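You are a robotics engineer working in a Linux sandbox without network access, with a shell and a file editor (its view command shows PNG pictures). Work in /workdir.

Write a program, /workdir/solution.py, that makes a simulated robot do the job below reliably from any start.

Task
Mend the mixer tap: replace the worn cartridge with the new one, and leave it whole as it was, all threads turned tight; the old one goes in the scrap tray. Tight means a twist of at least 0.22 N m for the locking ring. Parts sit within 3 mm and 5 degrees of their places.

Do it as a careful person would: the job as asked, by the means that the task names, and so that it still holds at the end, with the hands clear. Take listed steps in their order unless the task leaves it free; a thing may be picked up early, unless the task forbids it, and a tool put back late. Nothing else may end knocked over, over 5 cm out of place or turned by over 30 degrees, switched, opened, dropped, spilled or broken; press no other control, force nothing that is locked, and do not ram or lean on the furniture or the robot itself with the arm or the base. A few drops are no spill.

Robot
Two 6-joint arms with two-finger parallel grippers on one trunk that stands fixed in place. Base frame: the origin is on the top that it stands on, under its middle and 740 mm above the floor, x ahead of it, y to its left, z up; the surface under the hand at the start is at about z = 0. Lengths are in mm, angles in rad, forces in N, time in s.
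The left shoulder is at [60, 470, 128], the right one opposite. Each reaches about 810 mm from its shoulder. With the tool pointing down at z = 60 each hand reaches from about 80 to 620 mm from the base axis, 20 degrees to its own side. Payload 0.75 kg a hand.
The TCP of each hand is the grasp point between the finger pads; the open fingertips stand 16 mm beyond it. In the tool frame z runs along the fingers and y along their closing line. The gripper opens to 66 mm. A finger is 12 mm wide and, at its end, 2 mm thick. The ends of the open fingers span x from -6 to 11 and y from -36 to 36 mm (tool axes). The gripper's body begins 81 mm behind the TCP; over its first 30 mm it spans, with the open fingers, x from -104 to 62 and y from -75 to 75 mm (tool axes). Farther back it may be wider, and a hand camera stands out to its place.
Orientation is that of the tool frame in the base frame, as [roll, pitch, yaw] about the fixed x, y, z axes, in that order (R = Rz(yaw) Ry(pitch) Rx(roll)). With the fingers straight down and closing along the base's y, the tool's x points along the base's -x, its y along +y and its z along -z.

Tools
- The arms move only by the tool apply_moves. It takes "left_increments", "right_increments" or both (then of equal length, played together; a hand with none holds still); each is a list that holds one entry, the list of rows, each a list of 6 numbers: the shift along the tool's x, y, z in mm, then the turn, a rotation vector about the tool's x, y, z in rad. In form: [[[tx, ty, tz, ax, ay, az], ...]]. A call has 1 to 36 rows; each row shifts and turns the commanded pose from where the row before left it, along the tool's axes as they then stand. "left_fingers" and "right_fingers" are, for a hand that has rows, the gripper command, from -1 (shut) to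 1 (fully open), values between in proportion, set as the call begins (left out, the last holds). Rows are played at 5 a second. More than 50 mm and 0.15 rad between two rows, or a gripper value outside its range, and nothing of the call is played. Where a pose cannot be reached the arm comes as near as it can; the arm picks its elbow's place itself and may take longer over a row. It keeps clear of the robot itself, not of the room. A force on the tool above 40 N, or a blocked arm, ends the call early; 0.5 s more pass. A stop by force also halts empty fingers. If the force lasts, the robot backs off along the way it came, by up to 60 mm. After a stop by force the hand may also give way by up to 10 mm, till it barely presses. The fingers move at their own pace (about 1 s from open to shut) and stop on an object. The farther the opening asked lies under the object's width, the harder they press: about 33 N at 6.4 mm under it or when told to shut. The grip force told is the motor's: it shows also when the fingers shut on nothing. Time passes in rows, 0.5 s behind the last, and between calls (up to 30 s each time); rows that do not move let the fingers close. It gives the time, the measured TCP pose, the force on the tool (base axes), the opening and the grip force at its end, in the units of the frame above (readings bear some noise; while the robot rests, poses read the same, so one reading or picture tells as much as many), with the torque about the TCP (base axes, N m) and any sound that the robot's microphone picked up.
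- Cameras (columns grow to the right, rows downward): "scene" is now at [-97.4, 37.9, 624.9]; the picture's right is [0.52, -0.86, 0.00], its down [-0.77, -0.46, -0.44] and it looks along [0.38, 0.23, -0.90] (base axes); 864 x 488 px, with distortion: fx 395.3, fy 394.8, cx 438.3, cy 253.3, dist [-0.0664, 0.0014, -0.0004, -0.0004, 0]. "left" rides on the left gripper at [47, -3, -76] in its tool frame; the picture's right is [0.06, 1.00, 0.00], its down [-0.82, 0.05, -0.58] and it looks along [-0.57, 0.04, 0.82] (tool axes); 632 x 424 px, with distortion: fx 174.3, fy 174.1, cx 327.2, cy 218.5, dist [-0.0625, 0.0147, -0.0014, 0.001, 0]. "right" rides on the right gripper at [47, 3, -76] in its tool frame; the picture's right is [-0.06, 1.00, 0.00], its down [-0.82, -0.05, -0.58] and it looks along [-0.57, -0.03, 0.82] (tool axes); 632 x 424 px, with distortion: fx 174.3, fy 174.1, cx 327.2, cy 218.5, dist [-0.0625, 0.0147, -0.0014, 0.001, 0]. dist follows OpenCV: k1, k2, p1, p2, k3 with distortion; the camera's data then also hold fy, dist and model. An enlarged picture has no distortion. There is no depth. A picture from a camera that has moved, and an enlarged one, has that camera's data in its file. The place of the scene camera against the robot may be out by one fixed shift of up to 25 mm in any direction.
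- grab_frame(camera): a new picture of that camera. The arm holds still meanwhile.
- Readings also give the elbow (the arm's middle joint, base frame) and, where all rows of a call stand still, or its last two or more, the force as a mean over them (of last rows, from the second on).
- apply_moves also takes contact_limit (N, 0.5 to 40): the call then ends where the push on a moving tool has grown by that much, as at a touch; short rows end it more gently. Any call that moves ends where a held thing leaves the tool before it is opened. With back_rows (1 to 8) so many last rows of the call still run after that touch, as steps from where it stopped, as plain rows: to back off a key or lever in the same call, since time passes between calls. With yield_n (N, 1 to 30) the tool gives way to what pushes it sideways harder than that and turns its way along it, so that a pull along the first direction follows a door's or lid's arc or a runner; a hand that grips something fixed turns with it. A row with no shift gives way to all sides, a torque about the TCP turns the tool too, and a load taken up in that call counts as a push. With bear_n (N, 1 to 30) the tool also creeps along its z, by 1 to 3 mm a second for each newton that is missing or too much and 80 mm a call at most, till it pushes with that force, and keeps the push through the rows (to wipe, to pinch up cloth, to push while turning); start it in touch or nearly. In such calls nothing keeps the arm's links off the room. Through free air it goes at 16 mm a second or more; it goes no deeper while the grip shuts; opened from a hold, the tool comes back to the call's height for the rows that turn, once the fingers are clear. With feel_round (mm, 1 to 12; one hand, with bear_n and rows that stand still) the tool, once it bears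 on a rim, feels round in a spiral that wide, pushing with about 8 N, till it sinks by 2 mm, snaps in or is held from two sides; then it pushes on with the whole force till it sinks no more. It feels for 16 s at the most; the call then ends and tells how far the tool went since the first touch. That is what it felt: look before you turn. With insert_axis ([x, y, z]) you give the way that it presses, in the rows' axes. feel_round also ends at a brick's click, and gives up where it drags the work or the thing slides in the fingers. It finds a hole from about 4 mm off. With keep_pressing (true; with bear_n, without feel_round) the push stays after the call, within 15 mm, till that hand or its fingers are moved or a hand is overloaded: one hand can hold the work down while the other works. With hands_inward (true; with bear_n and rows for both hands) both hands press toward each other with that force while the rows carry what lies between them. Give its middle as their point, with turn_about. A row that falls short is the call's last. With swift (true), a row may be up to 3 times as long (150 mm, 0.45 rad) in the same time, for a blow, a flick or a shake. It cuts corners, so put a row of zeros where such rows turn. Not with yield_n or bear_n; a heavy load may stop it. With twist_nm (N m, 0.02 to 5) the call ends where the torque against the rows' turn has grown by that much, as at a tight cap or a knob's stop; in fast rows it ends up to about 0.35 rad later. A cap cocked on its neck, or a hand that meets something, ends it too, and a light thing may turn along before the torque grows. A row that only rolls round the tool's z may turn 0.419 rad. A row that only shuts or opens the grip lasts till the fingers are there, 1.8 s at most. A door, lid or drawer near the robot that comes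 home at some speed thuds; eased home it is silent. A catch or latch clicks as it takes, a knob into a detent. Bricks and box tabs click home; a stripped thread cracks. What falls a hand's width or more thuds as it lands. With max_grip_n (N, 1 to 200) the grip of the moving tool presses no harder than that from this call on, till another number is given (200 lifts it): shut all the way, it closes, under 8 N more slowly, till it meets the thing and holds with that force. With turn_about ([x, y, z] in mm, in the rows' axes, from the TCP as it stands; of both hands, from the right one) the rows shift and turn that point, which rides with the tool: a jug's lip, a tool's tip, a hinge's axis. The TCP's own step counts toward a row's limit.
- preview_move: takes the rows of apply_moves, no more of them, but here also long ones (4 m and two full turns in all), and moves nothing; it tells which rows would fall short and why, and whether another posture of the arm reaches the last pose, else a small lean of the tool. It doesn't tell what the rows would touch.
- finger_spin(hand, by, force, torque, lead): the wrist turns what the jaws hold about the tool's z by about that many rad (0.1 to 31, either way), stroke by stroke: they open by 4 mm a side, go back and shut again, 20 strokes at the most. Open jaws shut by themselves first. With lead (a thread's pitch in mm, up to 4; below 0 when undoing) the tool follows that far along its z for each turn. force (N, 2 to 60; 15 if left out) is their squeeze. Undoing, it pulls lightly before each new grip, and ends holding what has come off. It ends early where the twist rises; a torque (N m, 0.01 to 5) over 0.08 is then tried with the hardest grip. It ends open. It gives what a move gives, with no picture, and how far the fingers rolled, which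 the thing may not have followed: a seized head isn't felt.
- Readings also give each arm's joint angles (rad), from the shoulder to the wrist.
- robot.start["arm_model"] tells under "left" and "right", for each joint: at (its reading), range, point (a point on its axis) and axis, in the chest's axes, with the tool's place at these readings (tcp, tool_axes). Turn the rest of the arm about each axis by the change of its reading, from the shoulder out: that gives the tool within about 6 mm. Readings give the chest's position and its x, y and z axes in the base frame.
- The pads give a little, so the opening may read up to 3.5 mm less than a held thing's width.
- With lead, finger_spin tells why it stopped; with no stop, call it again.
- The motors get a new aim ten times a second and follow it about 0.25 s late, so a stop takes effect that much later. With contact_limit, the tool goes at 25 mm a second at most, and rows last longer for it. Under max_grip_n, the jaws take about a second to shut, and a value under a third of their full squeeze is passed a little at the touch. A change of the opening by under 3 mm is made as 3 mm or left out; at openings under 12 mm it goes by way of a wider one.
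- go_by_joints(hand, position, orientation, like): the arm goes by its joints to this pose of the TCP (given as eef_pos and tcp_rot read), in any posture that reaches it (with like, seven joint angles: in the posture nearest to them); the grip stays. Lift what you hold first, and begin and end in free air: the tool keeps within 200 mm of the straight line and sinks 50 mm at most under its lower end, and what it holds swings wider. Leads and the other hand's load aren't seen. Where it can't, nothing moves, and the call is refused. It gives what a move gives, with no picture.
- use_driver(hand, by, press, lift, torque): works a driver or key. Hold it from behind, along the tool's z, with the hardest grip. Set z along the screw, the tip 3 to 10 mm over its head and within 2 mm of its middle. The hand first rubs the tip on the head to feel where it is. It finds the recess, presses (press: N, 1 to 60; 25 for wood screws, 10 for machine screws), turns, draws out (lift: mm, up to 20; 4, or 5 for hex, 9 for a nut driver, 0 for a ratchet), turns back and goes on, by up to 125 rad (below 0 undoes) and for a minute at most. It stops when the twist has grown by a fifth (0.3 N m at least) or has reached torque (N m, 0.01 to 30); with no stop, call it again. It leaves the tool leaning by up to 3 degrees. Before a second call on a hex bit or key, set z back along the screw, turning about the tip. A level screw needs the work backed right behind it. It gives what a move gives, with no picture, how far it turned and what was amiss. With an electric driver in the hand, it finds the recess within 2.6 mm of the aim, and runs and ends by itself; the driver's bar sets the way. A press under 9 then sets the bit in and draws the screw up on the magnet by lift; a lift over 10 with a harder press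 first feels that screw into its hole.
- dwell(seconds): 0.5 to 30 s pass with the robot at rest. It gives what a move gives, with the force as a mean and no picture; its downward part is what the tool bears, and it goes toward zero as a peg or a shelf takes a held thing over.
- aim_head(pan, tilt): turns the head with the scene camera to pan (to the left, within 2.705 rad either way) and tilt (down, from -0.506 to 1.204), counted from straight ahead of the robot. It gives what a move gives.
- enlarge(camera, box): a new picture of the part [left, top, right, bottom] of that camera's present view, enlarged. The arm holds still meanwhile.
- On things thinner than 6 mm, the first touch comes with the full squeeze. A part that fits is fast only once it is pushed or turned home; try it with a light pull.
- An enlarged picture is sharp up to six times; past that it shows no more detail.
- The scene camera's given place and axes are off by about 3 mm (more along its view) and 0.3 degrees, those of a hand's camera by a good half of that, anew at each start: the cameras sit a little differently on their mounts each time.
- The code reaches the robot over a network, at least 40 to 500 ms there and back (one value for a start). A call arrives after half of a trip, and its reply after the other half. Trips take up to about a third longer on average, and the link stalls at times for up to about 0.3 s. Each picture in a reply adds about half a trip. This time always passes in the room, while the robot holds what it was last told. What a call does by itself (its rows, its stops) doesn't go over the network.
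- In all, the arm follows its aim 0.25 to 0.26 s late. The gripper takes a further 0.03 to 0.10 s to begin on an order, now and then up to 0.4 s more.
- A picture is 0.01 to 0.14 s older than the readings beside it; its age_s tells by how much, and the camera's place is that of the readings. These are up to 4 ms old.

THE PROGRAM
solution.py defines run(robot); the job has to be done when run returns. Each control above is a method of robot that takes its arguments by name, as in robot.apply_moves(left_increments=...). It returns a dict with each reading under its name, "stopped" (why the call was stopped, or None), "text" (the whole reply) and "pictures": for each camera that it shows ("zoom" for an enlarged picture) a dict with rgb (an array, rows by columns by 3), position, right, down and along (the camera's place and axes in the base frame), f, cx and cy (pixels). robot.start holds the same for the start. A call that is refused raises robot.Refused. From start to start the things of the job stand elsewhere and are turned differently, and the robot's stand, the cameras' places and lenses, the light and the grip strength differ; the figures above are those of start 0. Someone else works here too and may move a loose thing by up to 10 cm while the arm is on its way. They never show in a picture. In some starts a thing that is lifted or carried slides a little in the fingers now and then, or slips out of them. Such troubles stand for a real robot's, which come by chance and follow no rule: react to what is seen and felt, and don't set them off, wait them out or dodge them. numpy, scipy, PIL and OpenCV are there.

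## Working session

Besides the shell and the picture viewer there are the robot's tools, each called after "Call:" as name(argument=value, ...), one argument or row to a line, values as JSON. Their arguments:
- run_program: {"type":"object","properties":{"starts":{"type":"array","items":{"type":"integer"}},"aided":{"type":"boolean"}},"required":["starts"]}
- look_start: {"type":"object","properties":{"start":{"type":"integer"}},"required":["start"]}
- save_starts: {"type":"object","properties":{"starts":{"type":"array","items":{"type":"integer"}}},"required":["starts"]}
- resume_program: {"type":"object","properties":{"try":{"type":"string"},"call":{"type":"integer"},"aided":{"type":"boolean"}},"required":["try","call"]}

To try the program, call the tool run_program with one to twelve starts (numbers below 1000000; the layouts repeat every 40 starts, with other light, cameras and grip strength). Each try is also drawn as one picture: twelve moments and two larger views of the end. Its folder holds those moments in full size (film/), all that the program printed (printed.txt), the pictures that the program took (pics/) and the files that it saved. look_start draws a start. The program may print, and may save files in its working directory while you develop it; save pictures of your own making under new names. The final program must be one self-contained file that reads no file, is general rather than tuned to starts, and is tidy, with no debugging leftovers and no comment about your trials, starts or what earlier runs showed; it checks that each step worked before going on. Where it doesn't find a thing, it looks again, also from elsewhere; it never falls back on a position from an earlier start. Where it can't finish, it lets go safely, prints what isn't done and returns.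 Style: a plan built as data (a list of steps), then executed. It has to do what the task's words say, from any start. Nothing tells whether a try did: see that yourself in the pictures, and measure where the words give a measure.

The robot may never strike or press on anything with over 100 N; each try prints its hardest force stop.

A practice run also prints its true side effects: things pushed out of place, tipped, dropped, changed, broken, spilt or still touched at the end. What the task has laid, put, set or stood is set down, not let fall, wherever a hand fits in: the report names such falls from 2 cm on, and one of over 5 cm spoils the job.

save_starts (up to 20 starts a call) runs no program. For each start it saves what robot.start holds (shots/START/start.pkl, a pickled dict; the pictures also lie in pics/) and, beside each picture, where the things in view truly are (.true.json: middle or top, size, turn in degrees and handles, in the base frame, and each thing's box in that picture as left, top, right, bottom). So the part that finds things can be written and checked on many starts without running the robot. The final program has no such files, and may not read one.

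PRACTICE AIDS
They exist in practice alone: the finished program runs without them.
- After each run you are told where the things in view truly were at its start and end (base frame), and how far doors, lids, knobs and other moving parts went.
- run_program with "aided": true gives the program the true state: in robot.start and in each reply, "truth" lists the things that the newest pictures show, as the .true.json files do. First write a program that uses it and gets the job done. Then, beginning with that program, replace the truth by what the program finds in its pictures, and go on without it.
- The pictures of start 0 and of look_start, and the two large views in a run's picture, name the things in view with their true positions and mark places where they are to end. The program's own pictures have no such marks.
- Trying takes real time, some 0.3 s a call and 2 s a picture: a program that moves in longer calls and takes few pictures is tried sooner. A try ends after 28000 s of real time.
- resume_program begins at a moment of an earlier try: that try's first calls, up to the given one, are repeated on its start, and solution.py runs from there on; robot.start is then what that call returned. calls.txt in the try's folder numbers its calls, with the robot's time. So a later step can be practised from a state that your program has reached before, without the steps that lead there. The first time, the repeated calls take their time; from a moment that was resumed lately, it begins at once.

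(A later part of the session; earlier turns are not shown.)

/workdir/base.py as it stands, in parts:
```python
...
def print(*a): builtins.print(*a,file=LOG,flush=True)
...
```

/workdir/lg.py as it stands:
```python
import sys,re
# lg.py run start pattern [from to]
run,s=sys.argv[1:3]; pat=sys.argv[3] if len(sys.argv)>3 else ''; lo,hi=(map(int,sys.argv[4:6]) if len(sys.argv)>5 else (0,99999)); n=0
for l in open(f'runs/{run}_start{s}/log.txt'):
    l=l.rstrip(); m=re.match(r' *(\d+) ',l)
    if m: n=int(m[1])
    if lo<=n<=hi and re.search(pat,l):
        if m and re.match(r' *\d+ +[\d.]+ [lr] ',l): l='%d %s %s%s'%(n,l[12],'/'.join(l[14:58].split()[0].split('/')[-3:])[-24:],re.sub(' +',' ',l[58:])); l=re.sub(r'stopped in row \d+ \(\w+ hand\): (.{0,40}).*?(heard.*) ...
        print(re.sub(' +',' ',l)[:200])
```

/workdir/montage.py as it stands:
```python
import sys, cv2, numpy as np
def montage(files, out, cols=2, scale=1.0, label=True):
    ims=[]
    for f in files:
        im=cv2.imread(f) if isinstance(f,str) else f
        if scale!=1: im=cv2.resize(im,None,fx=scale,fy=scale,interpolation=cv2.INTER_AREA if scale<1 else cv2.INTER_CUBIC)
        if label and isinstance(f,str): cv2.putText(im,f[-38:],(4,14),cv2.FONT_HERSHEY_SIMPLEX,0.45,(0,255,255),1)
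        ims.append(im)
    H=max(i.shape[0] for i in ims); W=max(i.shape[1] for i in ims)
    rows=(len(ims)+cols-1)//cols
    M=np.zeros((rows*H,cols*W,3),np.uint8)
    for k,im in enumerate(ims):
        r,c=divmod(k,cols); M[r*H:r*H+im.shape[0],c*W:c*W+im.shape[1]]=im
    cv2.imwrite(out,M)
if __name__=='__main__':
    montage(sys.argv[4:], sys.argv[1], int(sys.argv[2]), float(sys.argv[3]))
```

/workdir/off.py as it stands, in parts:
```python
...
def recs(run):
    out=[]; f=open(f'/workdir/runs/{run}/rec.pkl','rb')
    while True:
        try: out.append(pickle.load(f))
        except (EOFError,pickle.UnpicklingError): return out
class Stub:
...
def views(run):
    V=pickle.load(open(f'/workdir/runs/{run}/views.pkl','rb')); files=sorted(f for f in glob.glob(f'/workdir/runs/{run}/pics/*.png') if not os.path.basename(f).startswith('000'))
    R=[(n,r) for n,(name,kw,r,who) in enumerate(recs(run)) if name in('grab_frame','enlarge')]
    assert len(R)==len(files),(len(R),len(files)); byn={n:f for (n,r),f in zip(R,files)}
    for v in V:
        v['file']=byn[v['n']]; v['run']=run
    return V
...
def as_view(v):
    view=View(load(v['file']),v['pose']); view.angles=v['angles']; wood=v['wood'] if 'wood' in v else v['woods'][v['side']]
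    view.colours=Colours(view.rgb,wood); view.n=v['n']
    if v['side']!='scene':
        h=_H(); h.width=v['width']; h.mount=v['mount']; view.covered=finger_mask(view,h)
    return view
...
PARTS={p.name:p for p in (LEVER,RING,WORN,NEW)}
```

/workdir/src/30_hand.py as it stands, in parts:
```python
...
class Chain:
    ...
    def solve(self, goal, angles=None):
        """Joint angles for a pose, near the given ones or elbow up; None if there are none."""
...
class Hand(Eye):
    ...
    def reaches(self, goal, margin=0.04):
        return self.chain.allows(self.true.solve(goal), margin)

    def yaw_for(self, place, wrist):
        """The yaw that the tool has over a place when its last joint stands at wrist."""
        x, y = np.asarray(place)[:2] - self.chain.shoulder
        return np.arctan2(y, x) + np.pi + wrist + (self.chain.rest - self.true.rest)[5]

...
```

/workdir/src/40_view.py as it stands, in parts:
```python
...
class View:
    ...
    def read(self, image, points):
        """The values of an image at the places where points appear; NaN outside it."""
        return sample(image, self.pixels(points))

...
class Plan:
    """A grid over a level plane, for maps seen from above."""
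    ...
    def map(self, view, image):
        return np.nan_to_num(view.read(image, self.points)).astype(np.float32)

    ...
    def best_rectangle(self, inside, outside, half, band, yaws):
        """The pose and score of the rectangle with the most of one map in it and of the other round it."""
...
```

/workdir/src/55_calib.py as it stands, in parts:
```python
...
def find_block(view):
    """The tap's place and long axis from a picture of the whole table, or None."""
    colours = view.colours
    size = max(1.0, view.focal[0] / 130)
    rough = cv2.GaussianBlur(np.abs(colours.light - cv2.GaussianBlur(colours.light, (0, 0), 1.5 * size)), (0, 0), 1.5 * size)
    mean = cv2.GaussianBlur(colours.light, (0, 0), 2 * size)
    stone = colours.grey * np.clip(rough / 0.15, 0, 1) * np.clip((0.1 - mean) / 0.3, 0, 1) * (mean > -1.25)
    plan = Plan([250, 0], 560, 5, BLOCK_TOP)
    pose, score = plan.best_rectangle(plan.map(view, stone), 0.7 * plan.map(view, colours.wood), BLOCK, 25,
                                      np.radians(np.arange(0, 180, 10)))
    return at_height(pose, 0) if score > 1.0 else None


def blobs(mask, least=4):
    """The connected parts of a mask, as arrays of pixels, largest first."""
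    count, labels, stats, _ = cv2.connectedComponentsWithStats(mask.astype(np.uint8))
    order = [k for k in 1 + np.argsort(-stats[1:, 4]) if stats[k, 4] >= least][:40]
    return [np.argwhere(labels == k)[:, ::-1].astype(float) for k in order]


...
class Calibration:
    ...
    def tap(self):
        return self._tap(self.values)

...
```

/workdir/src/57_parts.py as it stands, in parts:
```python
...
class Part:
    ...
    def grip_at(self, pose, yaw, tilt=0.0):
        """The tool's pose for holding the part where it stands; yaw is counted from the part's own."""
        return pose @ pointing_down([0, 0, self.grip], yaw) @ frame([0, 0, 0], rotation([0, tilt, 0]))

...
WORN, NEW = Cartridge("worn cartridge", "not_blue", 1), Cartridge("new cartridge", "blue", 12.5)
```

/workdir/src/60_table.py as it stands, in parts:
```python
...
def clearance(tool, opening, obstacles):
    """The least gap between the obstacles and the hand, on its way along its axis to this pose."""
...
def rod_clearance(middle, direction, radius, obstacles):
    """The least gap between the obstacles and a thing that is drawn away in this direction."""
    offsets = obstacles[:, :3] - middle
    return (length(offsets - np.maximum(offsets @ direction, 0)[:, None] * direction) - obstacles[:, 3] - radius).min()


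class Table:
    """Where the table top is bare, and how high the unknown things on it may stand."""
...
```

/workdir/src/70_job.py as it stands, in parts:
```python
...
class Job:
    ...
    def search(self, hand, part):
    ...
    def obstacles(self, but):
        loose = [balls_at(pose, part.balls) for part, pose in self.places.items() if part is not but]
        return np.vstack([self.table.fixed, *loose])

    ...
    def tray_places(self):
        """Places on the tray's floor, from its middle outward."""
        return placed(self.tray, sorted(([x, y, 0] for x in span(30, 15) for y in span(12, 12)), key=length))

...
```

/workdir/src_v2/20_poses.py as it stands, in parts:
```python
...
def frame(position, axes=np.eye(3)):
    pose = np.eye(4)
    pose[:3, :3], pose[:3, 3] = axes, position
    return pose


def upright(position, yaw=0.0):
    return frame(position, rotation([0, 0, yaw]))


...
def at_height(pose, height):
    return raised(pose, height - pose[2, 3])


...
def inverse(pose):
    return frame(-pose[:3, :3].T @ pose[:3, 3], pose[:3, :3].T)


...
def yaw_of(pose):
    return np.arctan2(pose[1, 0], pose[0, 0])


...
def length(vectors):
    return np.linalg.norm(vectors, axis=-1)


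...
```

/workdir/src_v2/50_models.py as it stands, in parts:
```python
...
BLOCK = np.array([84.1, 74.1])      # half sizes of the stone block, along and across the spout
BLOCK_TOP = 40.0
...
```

View /workdir/runs/022_start81/film.png

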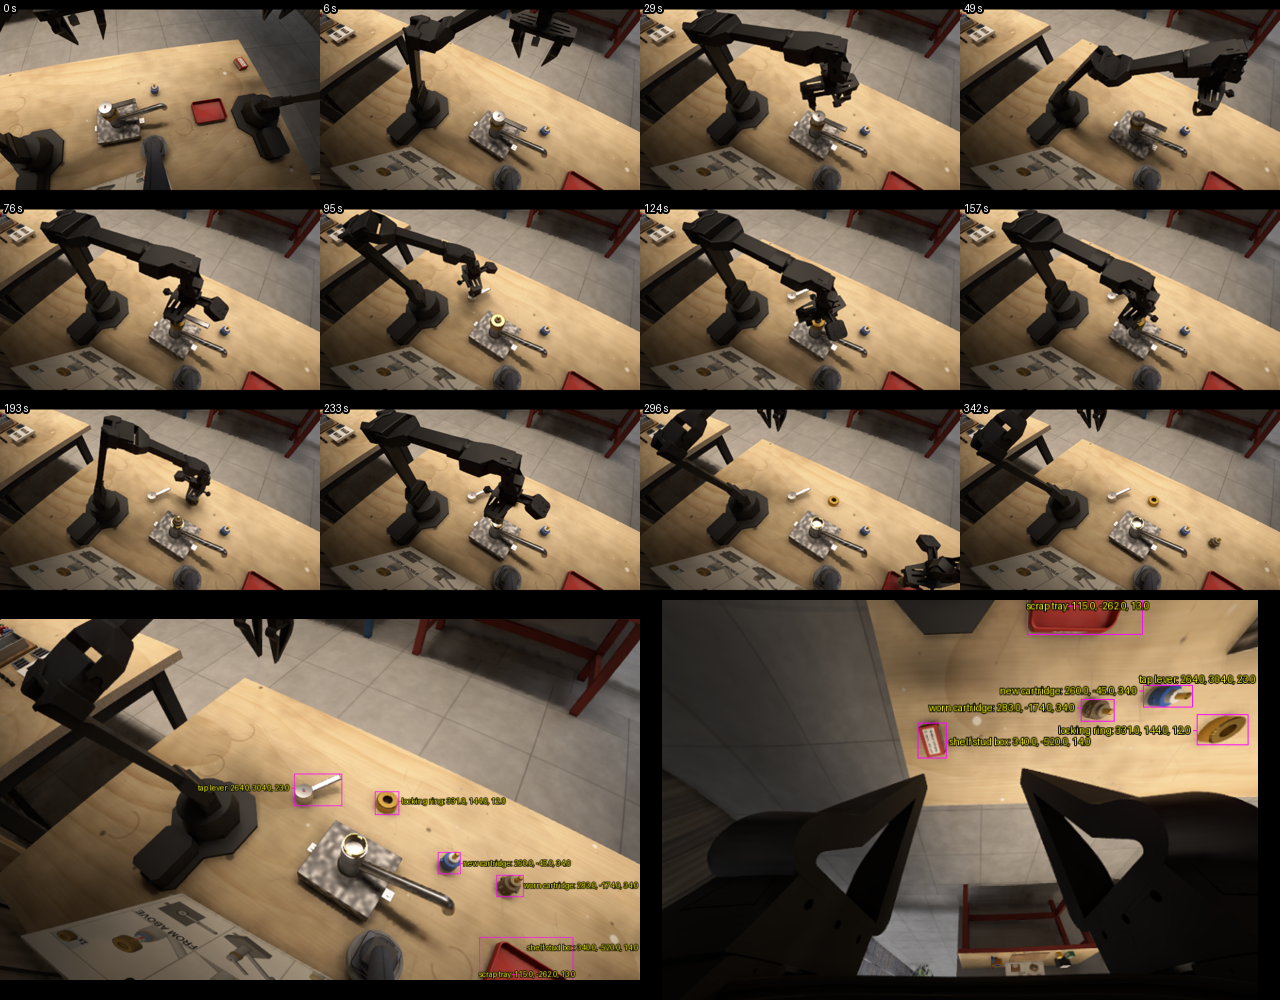

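```bash
cd /workdir; cat off.py; cat t1.py | head -40; cat ed.py
```

```text
"""offline helpers: loads the program's parts into this namespace"""
import glob,json,pickle,sys,os
for _f in sorted(glob.glob('/workdir/src/[1-8]*.py')): exec(compile(open(_f).read(),_f,'exec'))
from scipy.optimize import least_squares
from plot import panel,save
from montage import montage
np.set_printoptions(precision=2, suppress=True, linewidth=190)
def load(path):
    path=path.replace('.png','').replace('.json',''); d=json.load(open(path+'.json')); d['rgb']=cv2.imread(path+'.png')[:,:,::-1].copy(); return d
def recs(run):
    out=[]; f=open(f'/workdir/runs/{run}/rec.pkl','rb')
    while True:
        try: out.append(pickle.load(f))
        except (EOFError,pickle.UnpicklingError): return out
class Stub:
    def __init__(s,start): s.start=start
def shot(s): return pickle.load(open(f'/workdir/shots/{s}/start.pkl','rb'))
def things(s): return {t['name']:t for c in ('scene','left','right') for t in json.load(open(f'/workdir/shots/{s}/pics/000_{c}.true.json'))['things']}
def draw(view,sets,box=None,scale=1.5,gamma=0.7,text=''):
    x0,y0,x1,y1=box or (0,0,*view.size); c=cv2.resize(view.rgb[y0:y1,x0:x1,::-1],None,fx=scale,fy=scale,interpolation=cv2.INTER_CUBIC); c=np.clip(255*(c/255.)**gamma,0,255).astype(np.uint8)
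    for uv,col in zip(sets,[(0,255,0),(0,0,255),(255,0,255),(255,255,0),(0,255,255)]*5):
        for u,v in (np.reshape(uv,(-1,2))-[x0,y0]+.5)*scale-.5:
            if 0<=u<c.shape[1] and 0<=v<c.shape[0]: cv2.circle(c,(int(round(u)),int(round(v))),1,col,-1)
    cv2.putText(c,text,(4,16),0,0.5,(0,255,255),1)
    return c
def views(run):
    V=pickle.load(open(f'/workdir/runs/{run}/views.pkl','rb')); files=sorted(f for f in glob.glob(f'/workdir/runs/{run}/pics/*.png') if not os.path.basename(f).startswith('000'))
    R=[(n,r) for n,(name,kw,r,who) in enumerate(recs(run)) if name in('grab_frame','enlarge')]
    assert len(R)==len(files),(len(R),len(files)); byn={n:f for (n,r),f in zip(R,files)}
    for v in V:
        v['file']=byn[v['n']]; v['run']=run
    return V
def as_view_old(v):
    view=View(load(v['file']),v['pose']); view.angles=v['angles']; return view
class _H: pass
def as_view(v):
    view=View(load(v['file']),v['pose']); view.angles=v['angles']; wood=v['wood'] if 'wood' in v else v['woods'][v['side']]
    view.colours=Colours(view.rgb,wood); view.n=v['n']
    if v['side']!='scene':
        h=_H(); h.width=v['width']; h.mount=v['mount']; view.covered=finger_mask(view,h)
    return view
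def overlay(view,part,pose,size=400,text=''):
    m=Match(view,part); uv=[view.pixels(placed(pose,m._visible(pose,e)[0])) for e in (m._round_edges(pose),part.lines)]; c=view.pixels(part.bounds(pose,8)); lo=np.clip(c.min(0)-15,0,view.size-20).astype(int); hi=np.clip(c.max(0)+15,lo+20,view.size).astype(int)
    return draw(view,uv,(*lo,*hi),size/(hi-lo).max(),text=text)
PARTS={p.name:p for p in (LEVER,RING,WORN,NEW)}
from off import *
ims=[]
for run,ns in [('019_start1',None),('019_start0',None),('020_start12',None)]:
    V=views(run); M=pickle.load(open(f'runs/{run}/matches.pkl','rb'))
    v=V[1]; ims.append(cv2.imread(v['file'])[:, 100:760])
    m=[m for m in M if m['part']=='lever' and 'spot' in m['who'] and m['pose'] is not None][-1]
    v=[v for v in V if v['n']==m['n']][0]; ims.append(cv2.imread(v['file']))
montage(ims,'v/a.png',2)
def edit(path, *pairs):
    s=open(path).read()
    for a,b in pairs:
        assert s.count(a)==1,(path,a,s.count(a)); s=s.replace(a,b)
    open(path,'w').write(s)
```

```bash
cd /workdir; python3 - <<'E'
import pickle
from off import *
R=recs('runs/022_start59')
for i,(name,kw,d,who) in enumerate(R):
    if i in (238,240): print(i,name,d['text'][:900]); print()
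E
```

```text
Traceback (most recent call last):
  File "<stdin>", line 3, in <module>
  File "/workdir/off.py", line 11, in recs
    out=[]; f=open(f'/workdir/runs/{run}/rec.pkl','rb')
              ~~~~^^^^^^^^^^^^^^^^^^^^^^^^^^^^^^^^^^^^^
FileNotFoundError: [Errno 2] No such file or directory: '/workdir/runs/runs/022_start59/rec.pkl'
```

```bash
cd /workdir; cat >> off.py <<'E'
def job_of(run, upto=10**6, side=None):
    """rebuilds a Job from a recorded run (true chains uncorrected)"""
    R=recs(run); V=views(run); start=dict(R[0][2]); 
    for c in start['pictures']: start['pictures'][c]['rgb']=cv2.imread(f'/workdir/runs/{run}/pics/000_{c}.png')[:,:,::-1] if os.path.exists(f'/workdir/runs/{run}/pics/000_{c}.png') else np.zeros((424,632,3),np.uint8)
    job=Job(Stub(start)); V=[v for v in V if v['n']<=upto]; last=V[-1]; job.tap=last['tap']; job.places={PARTS[k]:v for k,v in last['places'].items()}
    ov=[v for v in V if v['side']=='scene' and v['who'].startswith('calibrate')][0]; later=[v for v in V if v['side']=='scene' and v['n']>ov['n']]
    view=as_view(ov); shift=later[0]['pose'][:3,3]-ov['pose'][:3,3] if later else np.zeros(3); view.pose=frame(shift)@view.pose; job.table=Table(view,job.tap); job.overview=view
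    job.hand=job.hands[[v for v in V if v['side']!='scene'][0]['side']=='right']
    return job
E
python3 - <<'E'
from off import *
R=recs('022_start59')
for i,(name,kw,d,who) in enumerate(R):
    if i in (238,240): print(i,name,d['text'][:1200]); print()
job=job_of('022_start81',204); job.tray=upright([112.9,-256.2,4],np.pi/2); h=job.hands[1]
plain=inverse(WORN.grip_at(np.eye(4),0)); ob=job.obstacles(WORN)
for place in job.tray_places():
    best=[]
    for wrist in np.arange(-2.4,2.5,0.4):
        pose=upright(place,h.yaw_for(place,wrist)-yaw_of(inverse(plain))); tool=pose@inverse(plain)
        best.append((round(clearance(tool,40,ob)),h.reaches(tool)))
    print(place,length(place[:2]-h.chain.shoulder).round(),rod_clearance(place,[0,0,1],20.5,ob).round(),max(best),h.true.solve(tool))
print(h.chain.low,h.chain.high)
u=job.table.unknown; 
c=np.zeros((650,650,3),np.uint8); c[:]=cv2.resize(np.dstack([job.table.plan.map(job.overview,job.overview.rgb[...,k]) for k in (2,1,0)]),(650,650))
for x,y,z,r in u: cv2.circle(c,(int((x+400)/2),int((y+650)/2)),1,(0,int(255-z*0.9),int(z*0.9)),-1)
cv2.imwrite('v/a.png',cv2.resize(c,None,fx=1.4,fy=1.4))
E
```

```text
238 apply_moves clock: 313.7
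left_eef_pos: [207.9, 390.0, 62.4]
left_tcp_rot: [3.128, -0.044, -2.114]
left_force: [0.4, -1.3, 7.9]
left_torque: [0.16, 0.31, -0.01]
left_gripper_width: 65.6
left_gripper_force: 0.0
left_joint angles: [0.445, -0.466, 0.0, 2.602, 0.051, 1.025, 1.445]
left_elbow: [-14.2, 505.1, 422.9]
left hand out of reach, approached as far as the arm can: row 11 (row 11: the arm would meet the robot's body; short by 8.0 mm and 0.0 rad)
right_eef_pos: [300.3, -470.5, 325.8]
right_tcp_rot: [3.141, -0.01, -3.14]
right_force: [0.0, -0.8, -0.3]
right_torque: [-0.02, -0.03, -0.02]
right_gripper_width: 65.9
right_gripper_force: 0.1
right_joint angles: [-0.002, -0.335, 0.0, 1.585, 0.0, 1.904, -0.005]
right_elbow: [18.1, -470.1, 430.9]
left joints allow a turn about the tool's z of: [0.0, -0.175]
chest position: [-0.1, -0.0, 127.9]
chest axes: [[1.0, 0.0, 0.0], [0.0, 1.0, 0.0], [0.0, 0.0, 1.0]]
head pan, tilt: [0.101, 1.122]

240 apply_moves clock: 315.0
left_eef_pos: [207.6, 390.1, 61.9]
left_tcp_rot: [3.126, -0.044, -2.114]
left_force: [-0.8, 0.9, 5.0]
left_torque: [0.13, 0.29, -0.02]
left_gripper_width: 65.6
left_gripper_force: 0.0
left_joint angles: [0.445, -0.464, 0.0, 2.604, 0.051, 1.023, 1.445]
left_elbow: [-13.0, 505.0, 422.9]
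left hand out of reach, approached as far as the arm can: row 1 (row 1: the arm would meet the robot's body; short by 21.0 mm and 0.017 rad)
right_eef_pos: [300.3, -470.5, 325.8]
right_tcp_rot: [3.141, -0.01, -3.14]
right_force: [0.0, -0.3, -0.3]
right_torque: [-0.02, -0.01, 0.03]
right_gripper_width: 65.9
right_gripper_force: 0.0
right_joint angles: [-0.002, -0.335, 0.0, 1.585, 0.0, 1.904, -0.005]
right_elbow: [18.1, -470.1, 430.9]
left joints allow a turn about the tool's z of: [0.0, -0.175]
chest position: [-0.1, -0.0, 127.9]
chest axes: [[1.0, 0.0, 0.0], [0.0, 1.0, 0.0], [0.0, 0.0, 1.0]]
head pan, tilt: [0.101, 1.122]

[ 112.9 -256.2    4. ] 220.0 -6.0 (-17, True) [ 1.33 -0.29  2.46 -0.    0.97 -2.4 ]
[ 124.9 -256.2    4. ] 223.0 4.0 (-10, True) [ 1.28 -0.28  2.45 -0.    0.97 -2.4 ]
[ 100.9 -256.2    4. ] 218.0 -13.0 (-23, True) [ 1.38 -0.3   2.46 -0.    0.97 -2.4 ]
[ 112.9 -271.2    4. ] 206.0 -12.0 (-21, True) [ 1.31 -0.34  2.5  -0.    0.98 -2.4 ]
[ 112.9 -241.2    4. ] 235.0 0.0 (-11, True) [ 1.35 -0.24  2.41 -0.    0.97 -2.4 ]
[ 124.9 -271.2    4. ] 209.0 -1.0 (-17, True) [ 1.26 -0.33  2.49 -0.    0.98 -2.4 ]
[ 100.9 -271.2    4. ] 203.0 -23.0 (-24, True) [ 1.37 -0.35  2.51 -0.    0.98 -2.4 ]
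[ 124.9 -241.2    4. ] 238.0 11.0 (-5, True) [ 1.3  -0.23  2.4  -0.    0.97 -2.4 ]
[ 100.9 -241.2    4. ] 232.0 -10.0 (-18, True) [ 1.4  -0.24  2.42 -0.    0.97 -2.4 ]
[ 112.9 -286.2    4. ] 191.0 -20.0 (-22, True) [ 1.29 -0.39  2.54 -0.    0.99 -2.4 ]
[ 112.9 -226.2    4. ] 250.0 9.0 (-10, True) [ 1.36 -0.19  2.36 -0.    0.97 -2.4 ]
[ 124.9 -286.2    4. ] 195.0 -10.0 (-20, True) [ 1.23 -0.38  2.53 -0.    0.99 -2.4 ]
[ 100.9 -286.2    4. ] 188.0 -21.0 (-27, True) [ 1.35 -0.4   2.55 -0.    0.99 -2.4 ]
[ 124.9 -226.2    4. ] 252.0 18.0 (0, True) [ 1.31 -0.18  2.35 -0.    0.97 -2.4 ]
[ 100.9 -226.2    4. ] 247.0 1.0 (-13, True) [ 1.41 -0.2   2.37 -0.    0.97 -2.4 ]
[-3.05 -1.82  0.28 -3.05 -1.83 -3.05] [3.05 1.22 3.11 3.05 2.15 3.05]
```

View /workdir/v/a.png

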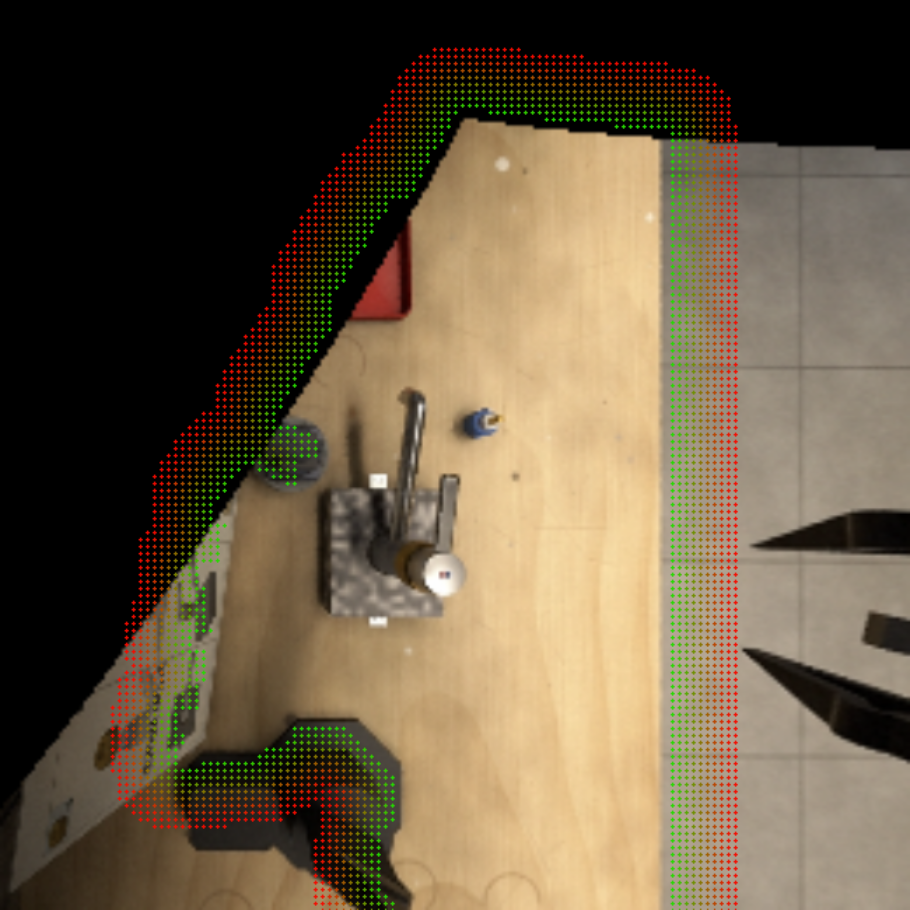

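```bash
cd /workdir; for s in 56 80 82; do echo == $s; n=$(python3 lg.py 022 $s TROUBLE | head -1 | awk '{print $1}'); python3 lg.py 022 $s . $((n-7)) $((n+4)) | cut -c1-200; done; python3 - <<'E'
from off import *
for s in (56,80,82):
    R=recs(f'022_start{s}')
    for i,(name,kw,d,who) in enumerate(R):
        t=d.get('text','')
        if 'left the tool' in t or 'thud' in t: print(s,i,[l for l in t.splitlines() if l.startswith(('heard','stopped','clock','left_eef'))], R[i-1][2]['clock'], len(kw.get('left_increments',[[]])[0]))
    V=views(f'022_start{s}'); 
    for n,t in V[-1]['truth'].items(): print('   ',n,{k:v for k,v in t.items() if k in('centre','yaw','tilt','size')})
E
```

```text
== 56
349 l grasp/lower/nudge p -79.2 190.4 25.4 tilt 0.1 q6 0.39 F -2.1 -1.8 5.8 tw 0.00 w 66.0
350 l grasp/lower/nudge p -79.1 190.1 22.3 tilt 0.3 q6 0.39 F 0.2 -1.9 5.7 tw-0.06 w 66.0
351 l pick/grasp/fingers p -79.3 190.3 22.0 tilt 0.4 q6 0.38 F 0.5 3.9 0.6 tw 0.01 w 43.2
352 l pick/move/follow p -79.1 189.8 28.5 tilt 0.4 q6 0.38 F 2.0 1.5 -9.7 tw-0.04 w 43.2
353 l pick/move/follow p -80.1 188.6 58.0 tilt 0.4 q6 0.37 F 0.4 2.3 -9.3 tw-0.01 w 43.2
 354 picture left fit_lever/bring_over/fetch/pick/check_hold
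 354 MATCH fit_lever/bring_over/fetch/pick/check_hold lever share 0.94 at [-79. 188.4 35. ] off [-0.2 -1.3 -0.3] turn [ 0.1 -0.4 0.5] held [-0.3 1.2 23. ] (0.7 s)
356 l carry/travel/follow p -82.2 190.3 231.8 tilt 0.4 q6 0.37 F 1.0 2.8 -3.0 tw-0.07 w 0.0 STOP the held thing left the tool; the comman 
 356 TROUBLE fit_lever/bring_over/carry/travel: the left arm was stopped on its way (stopped in row 7 (left hand): the held thing left the tool; the commanded pose is now the measured one)
357 l free_hands/fingers p -84.8 191.5 232.1 tilt 1.2 q6 0.36 F -0.7 -3.8 -2.3 tw-0.01 w 0.0
358 l fetch/pick/fingers p -87.8 193.1 232.8 tilt 2.2 q6 0.35 F 0.7 1.3 -6.0 tw-0.07 w 64.2
359 l search/travel/follow p -89.6 192.5 217.3 tilt 1.2 q6 2.00 F -3.0 -3.1 6.4 tw 0.01 w 64.2
 360 picture left fit_lever/bring_over/fetch/pick/search/spot
== 80
236 l grasp/lower/nudge p 41.3 207.9 28.6 tilt 0.7 q6 0.09 F -1.7 -1.6 5.1 tw 0.05 w 66.0
237 l grasp/lower/nudge p 40.8 208.1 23.7 tilt 0.8 q6 0.09 F 0.8 -2.3 5.2 tw-0.00 w 66.0
238 l grasp/lower/nudge p 40.8 207.9 20.1 tilt 0.8 q6 0.08 F -0.6 -2.8 6.3 tw-0.05 w 66.0
239 l pick/grasp/fingers p 41.2 208.5 19.4 tilt 0.7 q6 0.07 F -0.2 1.1 0.0 tw 0.01 w 52.3
240 l pick/move/follow p 41.1 209.2 26.4 tilt 0.8 q6 0.07 F 1.3 2.0 -10.1 tw 0.07 w 52.3
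241 l pick/move/follow p 39.8 209.7 55.9 tilt 0.7 q6 0.08 F 0.9 2.2 -0.6 tw-0.03 w 0.0 STOP the held thing left the tool; the comman 
 242 picture left fit_ring/bring_over/fetch/pick/check_hold
 242 MATCH fit_ring/bring_over/fetch/pick/check_hold locking ring share 0.29 none (0.9 s)
243 l pick/check_hold/fingers p 35.8 209.7 56.4 tilt 1.2 q6 0.08 F 1.0 2.4 -1.6 tw 0.04 w 0.0
 243 TROUBLE fit_ring/bring_over/fetch/pick/check_hold: the locking ring slipped out
244 l free_hands/fingers p 32.9 209.8 56.6 tilt 1.7 q6 0.08 F 1.1 1.2 -3.3 tw 0.00 w 0.0
245 l free_hands/press p 29.5 209.7 56.7 tilt 2.3 q6 0.08 F 0.2 1.4 -3.0 tw-0.01 w 0.0
246 l free_hands/fingers p 26.5 209.3 57.0 tilt 3.0 q6 0.08 F 1.6 1.1 -2.3 tw 0.00 w 20.0
247 l free_hands/move/follow p 28.9 207.6 212.4 tilt 3.8 q6 0.08 F -1.0 2.1 -8.1 tw 0.01 w 20.0
== 82
170 l grasp/lower/nudge p 193.8 106.4 64.5 tilt 0.1 q6 0.28 F 1.5 -2.5 4.9 tw 0.08 w 39.5
171 l grasp/lower/nudge p 191.9 106.9 58.7 tilt 0.3 q6 0.29 F -0.7 -0.3 3.0 tw-0.01 w 39.5
172 l grasp/settle/nudge p 193.7 106.6 59.3 tilt 0.4 q6 0.28 F -5.1 11.3 -1.3 tw-0.05 w 39.5
173 l pick/grasp/fingers p 194.2 106.7 59.4 tilt 0.4 q6 0.29 F -1.8 6.8 0.5 tw-0.00 w 20.3
174 l pick/move/follow p 194.4 105.8 64.1 tilt 0.5 q6 0.28 F -1.0 1.3 -8.6 tw 0.01 w 20.3
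175 l pick/move/follow p 194.0 105.9 91.8 tilt 0.5 q6 0.28 F -0.9 0.8 -8.8 tw-0.02 w 20.3
 176 picture left fit_new/bring_over/fetch/pick/check_hold
 176 MATCH fit_new/bring_over/fetch/pick/check_hold new cartridge share 0.90 at [194.7 106.8 33. ] off [1.9 0.1 0.3] turn [0. 0.1 0.1] held [-0.2 1. 58.7] (1.4 s)
177 l carry/travel/follow p 201.4 100.1 232.1 tilt 0.4 q6 0.33 F 4.9-11.8 5.1 tw-0.04 w 0.0 STOP the held thing left the tool; the comman heard: thud
 177 TROUBLE fit_new/bring_over/carry/travel: the left arm was stopped on its way (stopped in row 8 (left hand): the held thing left the tool; the commanded pose is now the measured one)
178 l free_hands/fingers p 198.7 99.8 231.5 tilt 0.5 q6 0.33 F 4.6 -8.1 0.8 tw 0.02 w 0.0
179 l fetch/pick/fingers p 195.8 99.0 232.4 tilt 0.6 q6 0.33 F 5.8-13.7 4.4 tw 0.02 w 39.9
180 l search/travel/follow p 194.1 101.2 213.8 tilt 0.4 q6-0.39 F 5.4-13.7 4.5 tw-0.03 w 39.9
 181 picture left fit_new/bring_over/fetch/pick/search/spotTraceback (most recent call last):
  File "<stdin>", line 6, in <module>
KeyError: 'clock'
```

View /workdir/runs/022_start56/film.png

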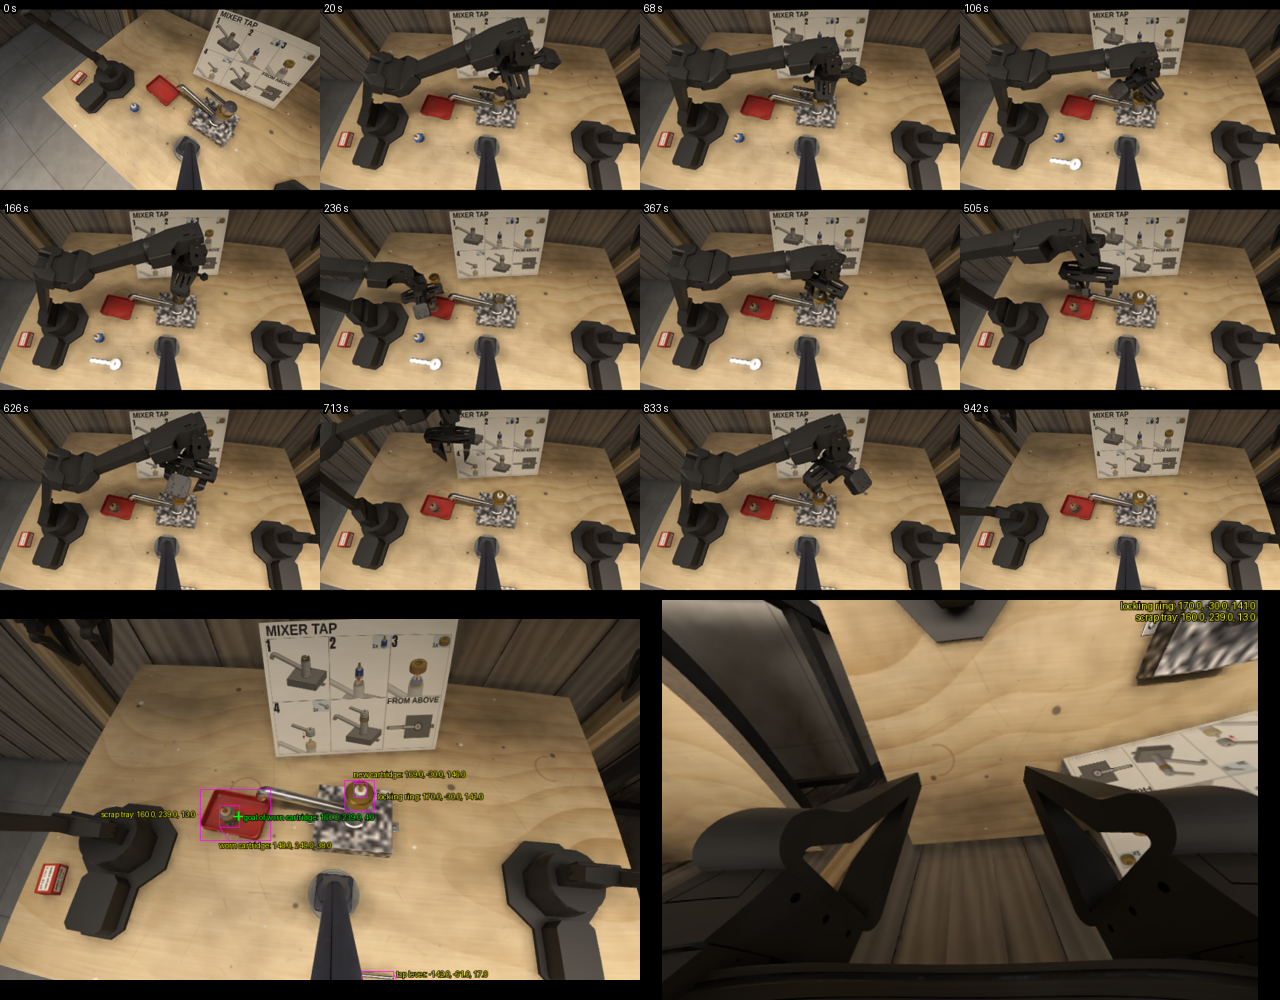

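```bash
cd /workdir; python3 - <<'E'
from off import *
for run,name in (('022_start56','tap lever'),('022_start82','new cartridge'),('021_start44','tap lever'),('022_start80','locking ring')):
    V=views(run); print(run, V[-1]['truth'][name])
import re
for f in sorted(glob.glob('runs/*/rec.pkl')):
    run=f.split('/')[1]
    try: R=recs(run)
    except Exception as e: continue
    for i,r in enumerate(R):
        d=r[2]; t=d.get('text','')
        if 'left the tool' in t:
            j=i-1
            while 'clock' not in R[j][2]: j-=1
            side='left' if 'left_increments' in r[1] else 'right'
            print(run,i,r[3][-50:] if len(r)>3 else '',re.search(r'row \d+',d['stopped'] or t)[0],len(r[1][side+'_increments'][0]),np.array(R[j][2][side+'_eef_pos']),np.array(d[side+'_eef_pos']),R[j][2][side+'_gripper_width'],d[side+'_gripper_width'],'%.1f'%(d['clock']-R[j][2]['clock']),[l for l in t.splitlines() if l.startswith('heard')])
E
cat shots/0/pics/000_scene.true.json | head -c 1500
```

```text
022_start56 {'name': 'tap lever', 'centre': [-142.0, -61.0, 17.0], 'size': [121.0, 45.0, 45.0], 'yaw': 77.0, 'tilt': 90, 'foot_top_z': [-13.0, 48.0]}
022_start82 {'name': 'new cartridge', 'centre': [123.0, 74.0, 18.0], 'size': [35.0, 41.0, 68.0], 'yaw': 120.0, 'tilt': 90, 'foot_top_z': [-3.0, 38.0]}
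021_start44 {'name': 'tap lever', 'centre': [170.0, 25.0, 149.0], 'size': [121.0, 45.0, 45.0], 'yaw': -91.0, 'tilt': 53, 'foot_top_z': [86.0, 211.0]}
022_start80 {'name': 'locking ring', 'centre': [320.0, 20.0, 141.0], 'size': [52.0, 52.0, 24.0], 'yaw': 128.0, 'tilt': 0, 'foot_top_z': [130.0, 153.0]}
014_start10 36 remove_lever/draw_out/move/follow row 13 13 [215.8  17.3 176.9] [216.   15.7 209.4] 43.0 0.0 4.2 ['heard: pop, thud']
016_start2 313 fit_ring/screw_down/roll row 4 8 [348.2  41.  143.4] [357.7  45.2 143.8] 34.3 0.0 1.8 []
016_start4 335 fit_ring/screw_down/roll row 4 8 [204.7 -23.  144.4] [213.  -21.6 142.8] 29.1 0.0 1.9 []
018_start10 387 fit_lever/bring_over/carry/travel/follow row 1 17 [ 54.4 186.1  56. ] [ 54.7 186.   61.9] 41.8 0.0 2.9 []
020_start13 174 scrap_worn/fetch/take_off/move/follow row 6 12 [171.4 -21.5 184.3] [171.5 -21.2 198.8] 20.5 8.3 2.2 []
020_start42 66 remove/put_aside/carry/travel/follow row 5 32 [324.4  28.3 210.8] [307.   46.7 229.6] 42.8 0.0 4.2 []
021_start44 48 remove/take_off/move/follow row 11 11 [176.5 -27.8 179.3] [175.6 -28.8 206.5] 43.1 0.0 3.9 []
022_start56 356 fit_lever/bring_over/carry/travel/follow row 7 23 [-66.7 190.3  55.5] [-67.4 190.2 229.5] 43.2 0.0 3.8 []
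022_start80 241 fit_ring/bring_over/fetch/pick/move/follow row 3 3 [ 41.1 214.8  27.8] [ 39.8 215.3  57.3] 52.3 0.0 1.8 []
022_start82 177 fit_new/bring_over/carry/travel/follow row 8 18 [195.7 118.2  89.4] [203.6 111.8 229.6] 20.3 0.0 4.3 ['heard: thud']
{"time_s": 0.0, "things": [{"name": "new cartridge", "centre": [401.0, 157.0, 34.0], "size": [35.0, 41.0, 68.0], "yaw": 57.0, "tilt": 0, "foot_top_z": [0.0, 68.0], "box": [511, 140, 532, 173]}, {"name": "locking ring", "centre": [320.0, 20.0, 141.0], "size": [52.0, 52.0, 24.0], "yaw": -90.0, "tilt": 0, "foot_top_z": [129.0, 153.0], "box": [575, 165, 617, 201]}, {"name": "tap lever", "centre": [320.0, 58.0, 177.0], "size": [121.0, 45.0, 45.0], "yaw": -90.0, "tilt": 0, "foot_top_z": [155.0, 200.0], "box": [542, 124, 624, 190]}, {"name": "tray", "top": [227.0, 398.0, 4.0], "size": [134.0, 94.0], "yaw": -119.0}, {"name": "scrap tray", "centre": [227.0, 398.0, 13.0], "size": [140.0, 100.0, 25.0], "yaw": -119.0, "tilt": 0, "foot_top_z": [0.0, 25.0], "box": [324, 135, 402, 212]}, {"name": "leaflet", "centre": [577.0, 167.0, 133.0], "size": [420.0, 193.0, 265.0], "yaw": -85.0, "tilt": 0, "foot_top_z": [0.0, 265.0], "box": [441, -33, 736, 177]}]}
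```

```bash
cd /workdir; cat > t1.py <<'E'
from off import *
import re
src=open('src/55_calib.py').read(); src=src[:src.index('def blobs')].replace('return at_height(pose, 0) if score > 1.0 else None','return pose,score'); exec(src)
out=[]
for d in sorted(glob.glob('runs/019_*')+glob.glob('runs/02[012]_*')):
    run=d.split('/')[1]; V=views(run); v=V[0]; view=as_view(v); pose,score=find_block(view); tap=V[-1]['tap']
    out.append((round(score,2),run,round(length((pose-tap)[:2,3])),tap[:2,3].round()))
for o in sorted(out)[:12]: print(o)
print(sorted(o[0] for o in out))
V=views('022_start81'); 
for v in V[:4]: print(v['who'],v['pose'][:3,3])
montage([cv2.imread(v['file']) for v in V[:2]],'v/a.png',2)
E
python3 t1.py
```

```text
(np.float32(0.99), '022_start81', 3, array([139., 133.]))
(np.float32(1.03), '019_start1', 32, array([139., 134.]))
(np.float32(1.06), '020_start12', 7, array([ 73., 178.]))
(np.float32(1.06), '020_start14', 28, array([ 67., 178.]))
(np.float32(1.06), '021_start55', 32, array([ 80., 178.]))
(np.float32(1.08), '020_start41', 25, array([139., 134.]))
(np.float32(1.09), '021_start52', 12, array([ 73., 179.]))
(np.float32(1.09), '021_start54', 18, array([ 67., 178.]))
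(np.float32(1.11), '020_start15', 5, array([ 80., 179.]))
(np.float32(1.3), '020_start13', 21, array([187., -23.]))
(np.float32(1.3), '020_start19', 18, array([182., -26.]))
(np.float32(1.3), '021_start49', 1, array([165., -29.]))
[np.float32(0.99), np.float32(1.03), np.float32(1.06), np.float32(1.06), np.float32(1.06), np.float32(1.08), np.float32(1.09), np.float32(1.09), np.float32(1.11), np.float32(1.3), np.float32(1.3), np.float32(1.3), np.float32(1.3), np.float32(1.31), np.float32(1.31), np.float32(1.31), np.float32(1.32), np.float32(1.32), np.float32(1.32), np.float32(1.32), np.float32(1.32), np.float32(1.33), np.float32(1.33), np.float32(1.33), np.float32(1.33), np.float32(1.33), np.float32(1.34), np.float32(1.34), np.float32(1.35), np.float32(1.35), np.float32(1.35), np.float32(1.36), np.float32(1.36), np.float32(1.36), np.float32(1.36), np.float32(1.36), np.float32(1.36), np.float32(1.37), np.float32(1.37), np.float32(1.37), np.float32(1.37), np.float32(1.37), np.float32(1.37), np.float32(1.37), np.float32(1.38), np.float32(1.39), np.float32(1.39), np.float32(1.4)]
find_tap/aim [-87.6   7.2 624.4]
find_tap/aim [-91.2  46.9 633.8]
find_tap [-91.2  46.9 633.8]
find_tap/search_tray/see_tray [-91.2  46.9 633.8]
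```

View /workdir/v/a.png

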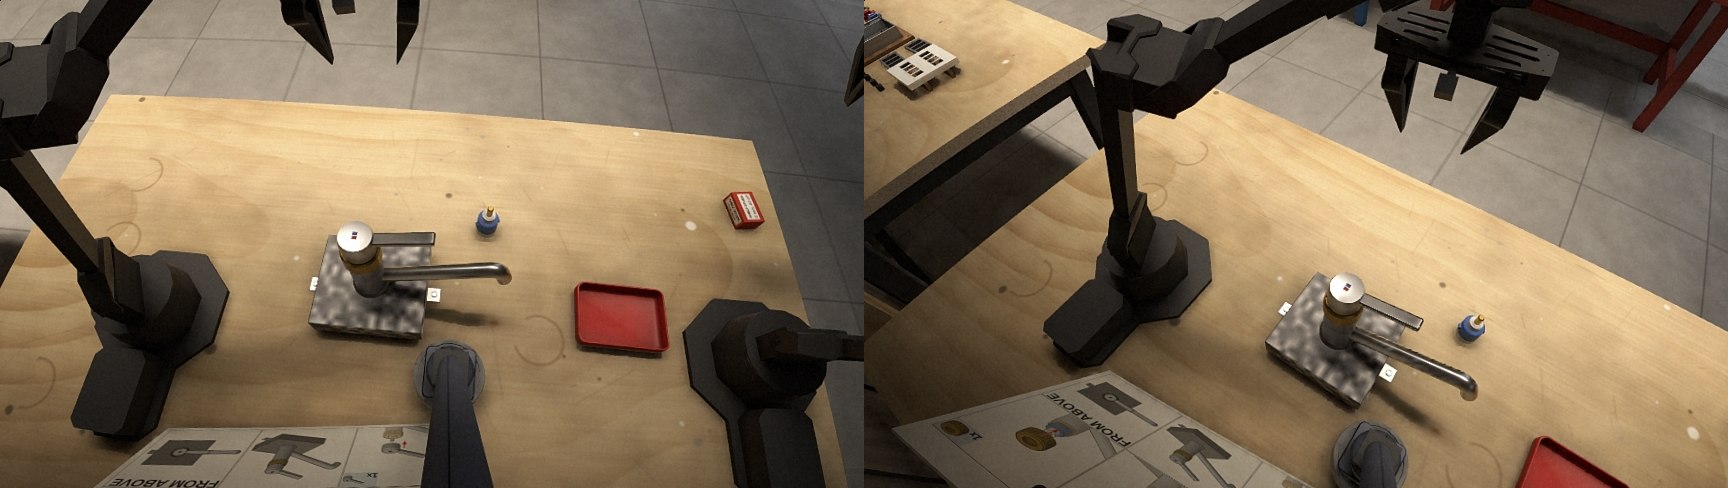

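```bash
cd /workdir; cat > t1.py <<'E'
from off import *
def score(view,tap):
    colours = view.colours
    size = max(1.0, view.focal[0] / 130)
    rough = cv2.GaussianBlur(np.abs(colours.light - cv2.GaussianBlur(colours.light, (0, 0), 1.5 * size)), (0, 0), 1.5 * size)
    mean = cv2.GaussianBlur(colours.light, (0, 0), 2 * size)
    out=[]
    for lo in (-1.25,-1.6):
      stone = colours.grey * np.clip(rough / 0.15, 0, 1) * np.clip((0.1 - mean) / 0.3, 0, 1) * (mean > lo)
      plan = Plan([250, 0], 560, 5, BLOCK_TOP); S=plan.map(view, stone); W=0.7*plan.map(view, colours.wood)
      a=plan.best_rectangle(S,W, BLOCK, 25, np.radians(np.arange(0, 180, 10)))[1]
      far=length(plan.points[...,:2]-tap[:2,3])>130
      b=plan.best_rectangle(S*far,W*far, BLOCK, 25, np.radians(np.arange(0, 180, 10)))
      out+=[round(float(a),2),round(float(b[1]),2),b[0][:2,3]]
    m=plan.map(view,mean)[length(plan.points[...,:2]-tap[:2,3])<70]
    return out,np.percentile(m,[10,50,90]),S[length(plan.points[...,:2]-tap[:2,3])<70].mean()
for run in ['022_start81','019_start1','020_start12','020_start14','021_start55','020_start13','022_start56','022_start80','022_start86','019_start0','019_start4']:
    V=views(run); print(run,*score(as_view(V[0]),V[-1]['tap']))
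E
python3 t1.py
```

```text
022_start81 [0.99, 0.76, array([ 305., -450.]), 1.06, 0.76, array([ 305., -450.])] [-1.33 -0.78 -0.3 ] 0.63985944
019_start1 [1.03, 0.8, array([-30., -10.]), 1.03, 0.8, array([-30., -10.])] [-0.98 -0.48 -0.15] 0.6209144
020_start12 [1.06, 0.76, array([ 250., -410.]), 1.06, 0.76, array([ 250., -410.])] [-0.99 -0.55 -0.11] 0.61243975
020_start14 [1.06, 0.79, array([-35., -20.]), 1.06, 0.79, array([-35., -20.])] [-1.01 -0.57 -0.16] 0.6694797
021_start55 [1.06, 0.85, array([-35., -20.]), 1.07, 0.85, array([-35., -20.])] [-1.03 -0.52 -0.03] 0.60285395
020_start13 [1.3, 0.83, array([-25.,  20.]), 1.3, 0.85, array([-60., 455.])] [-0.66 -0.51 -0.25] 0.7385737
022_start56 [1.31, 0.92, array([ 465., -205.]), 1.31, 0.92, array([ 465., -205.])] [-0.69 -0.5  -0.26] 0.7541146
022_start80 [1.36, 0.84, array([540.,  30.]), 1.36, 0.84, array([ 25., -20.])] [-0.64 -0.44 -0.28] 0.83718985
022_start86 [1.37, 0.84, array([20., -5.]), 1.37, 0.84, array([20., -5.])] [-0.6  -0.39 -0.26] 0.86521566
019_start0 [1.35, 0.98, array([540.,  30.]), 1.35, 0.98, array([540.,  30.])] [-0.71 -0.51 -0.35] 0.8341263
019_start4 [1.33, 0.95, array([690., 215.]), 1.33, 0.95, array([690., 215.])] [-0.68 -0.5  -0.29] 0.8009308
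```

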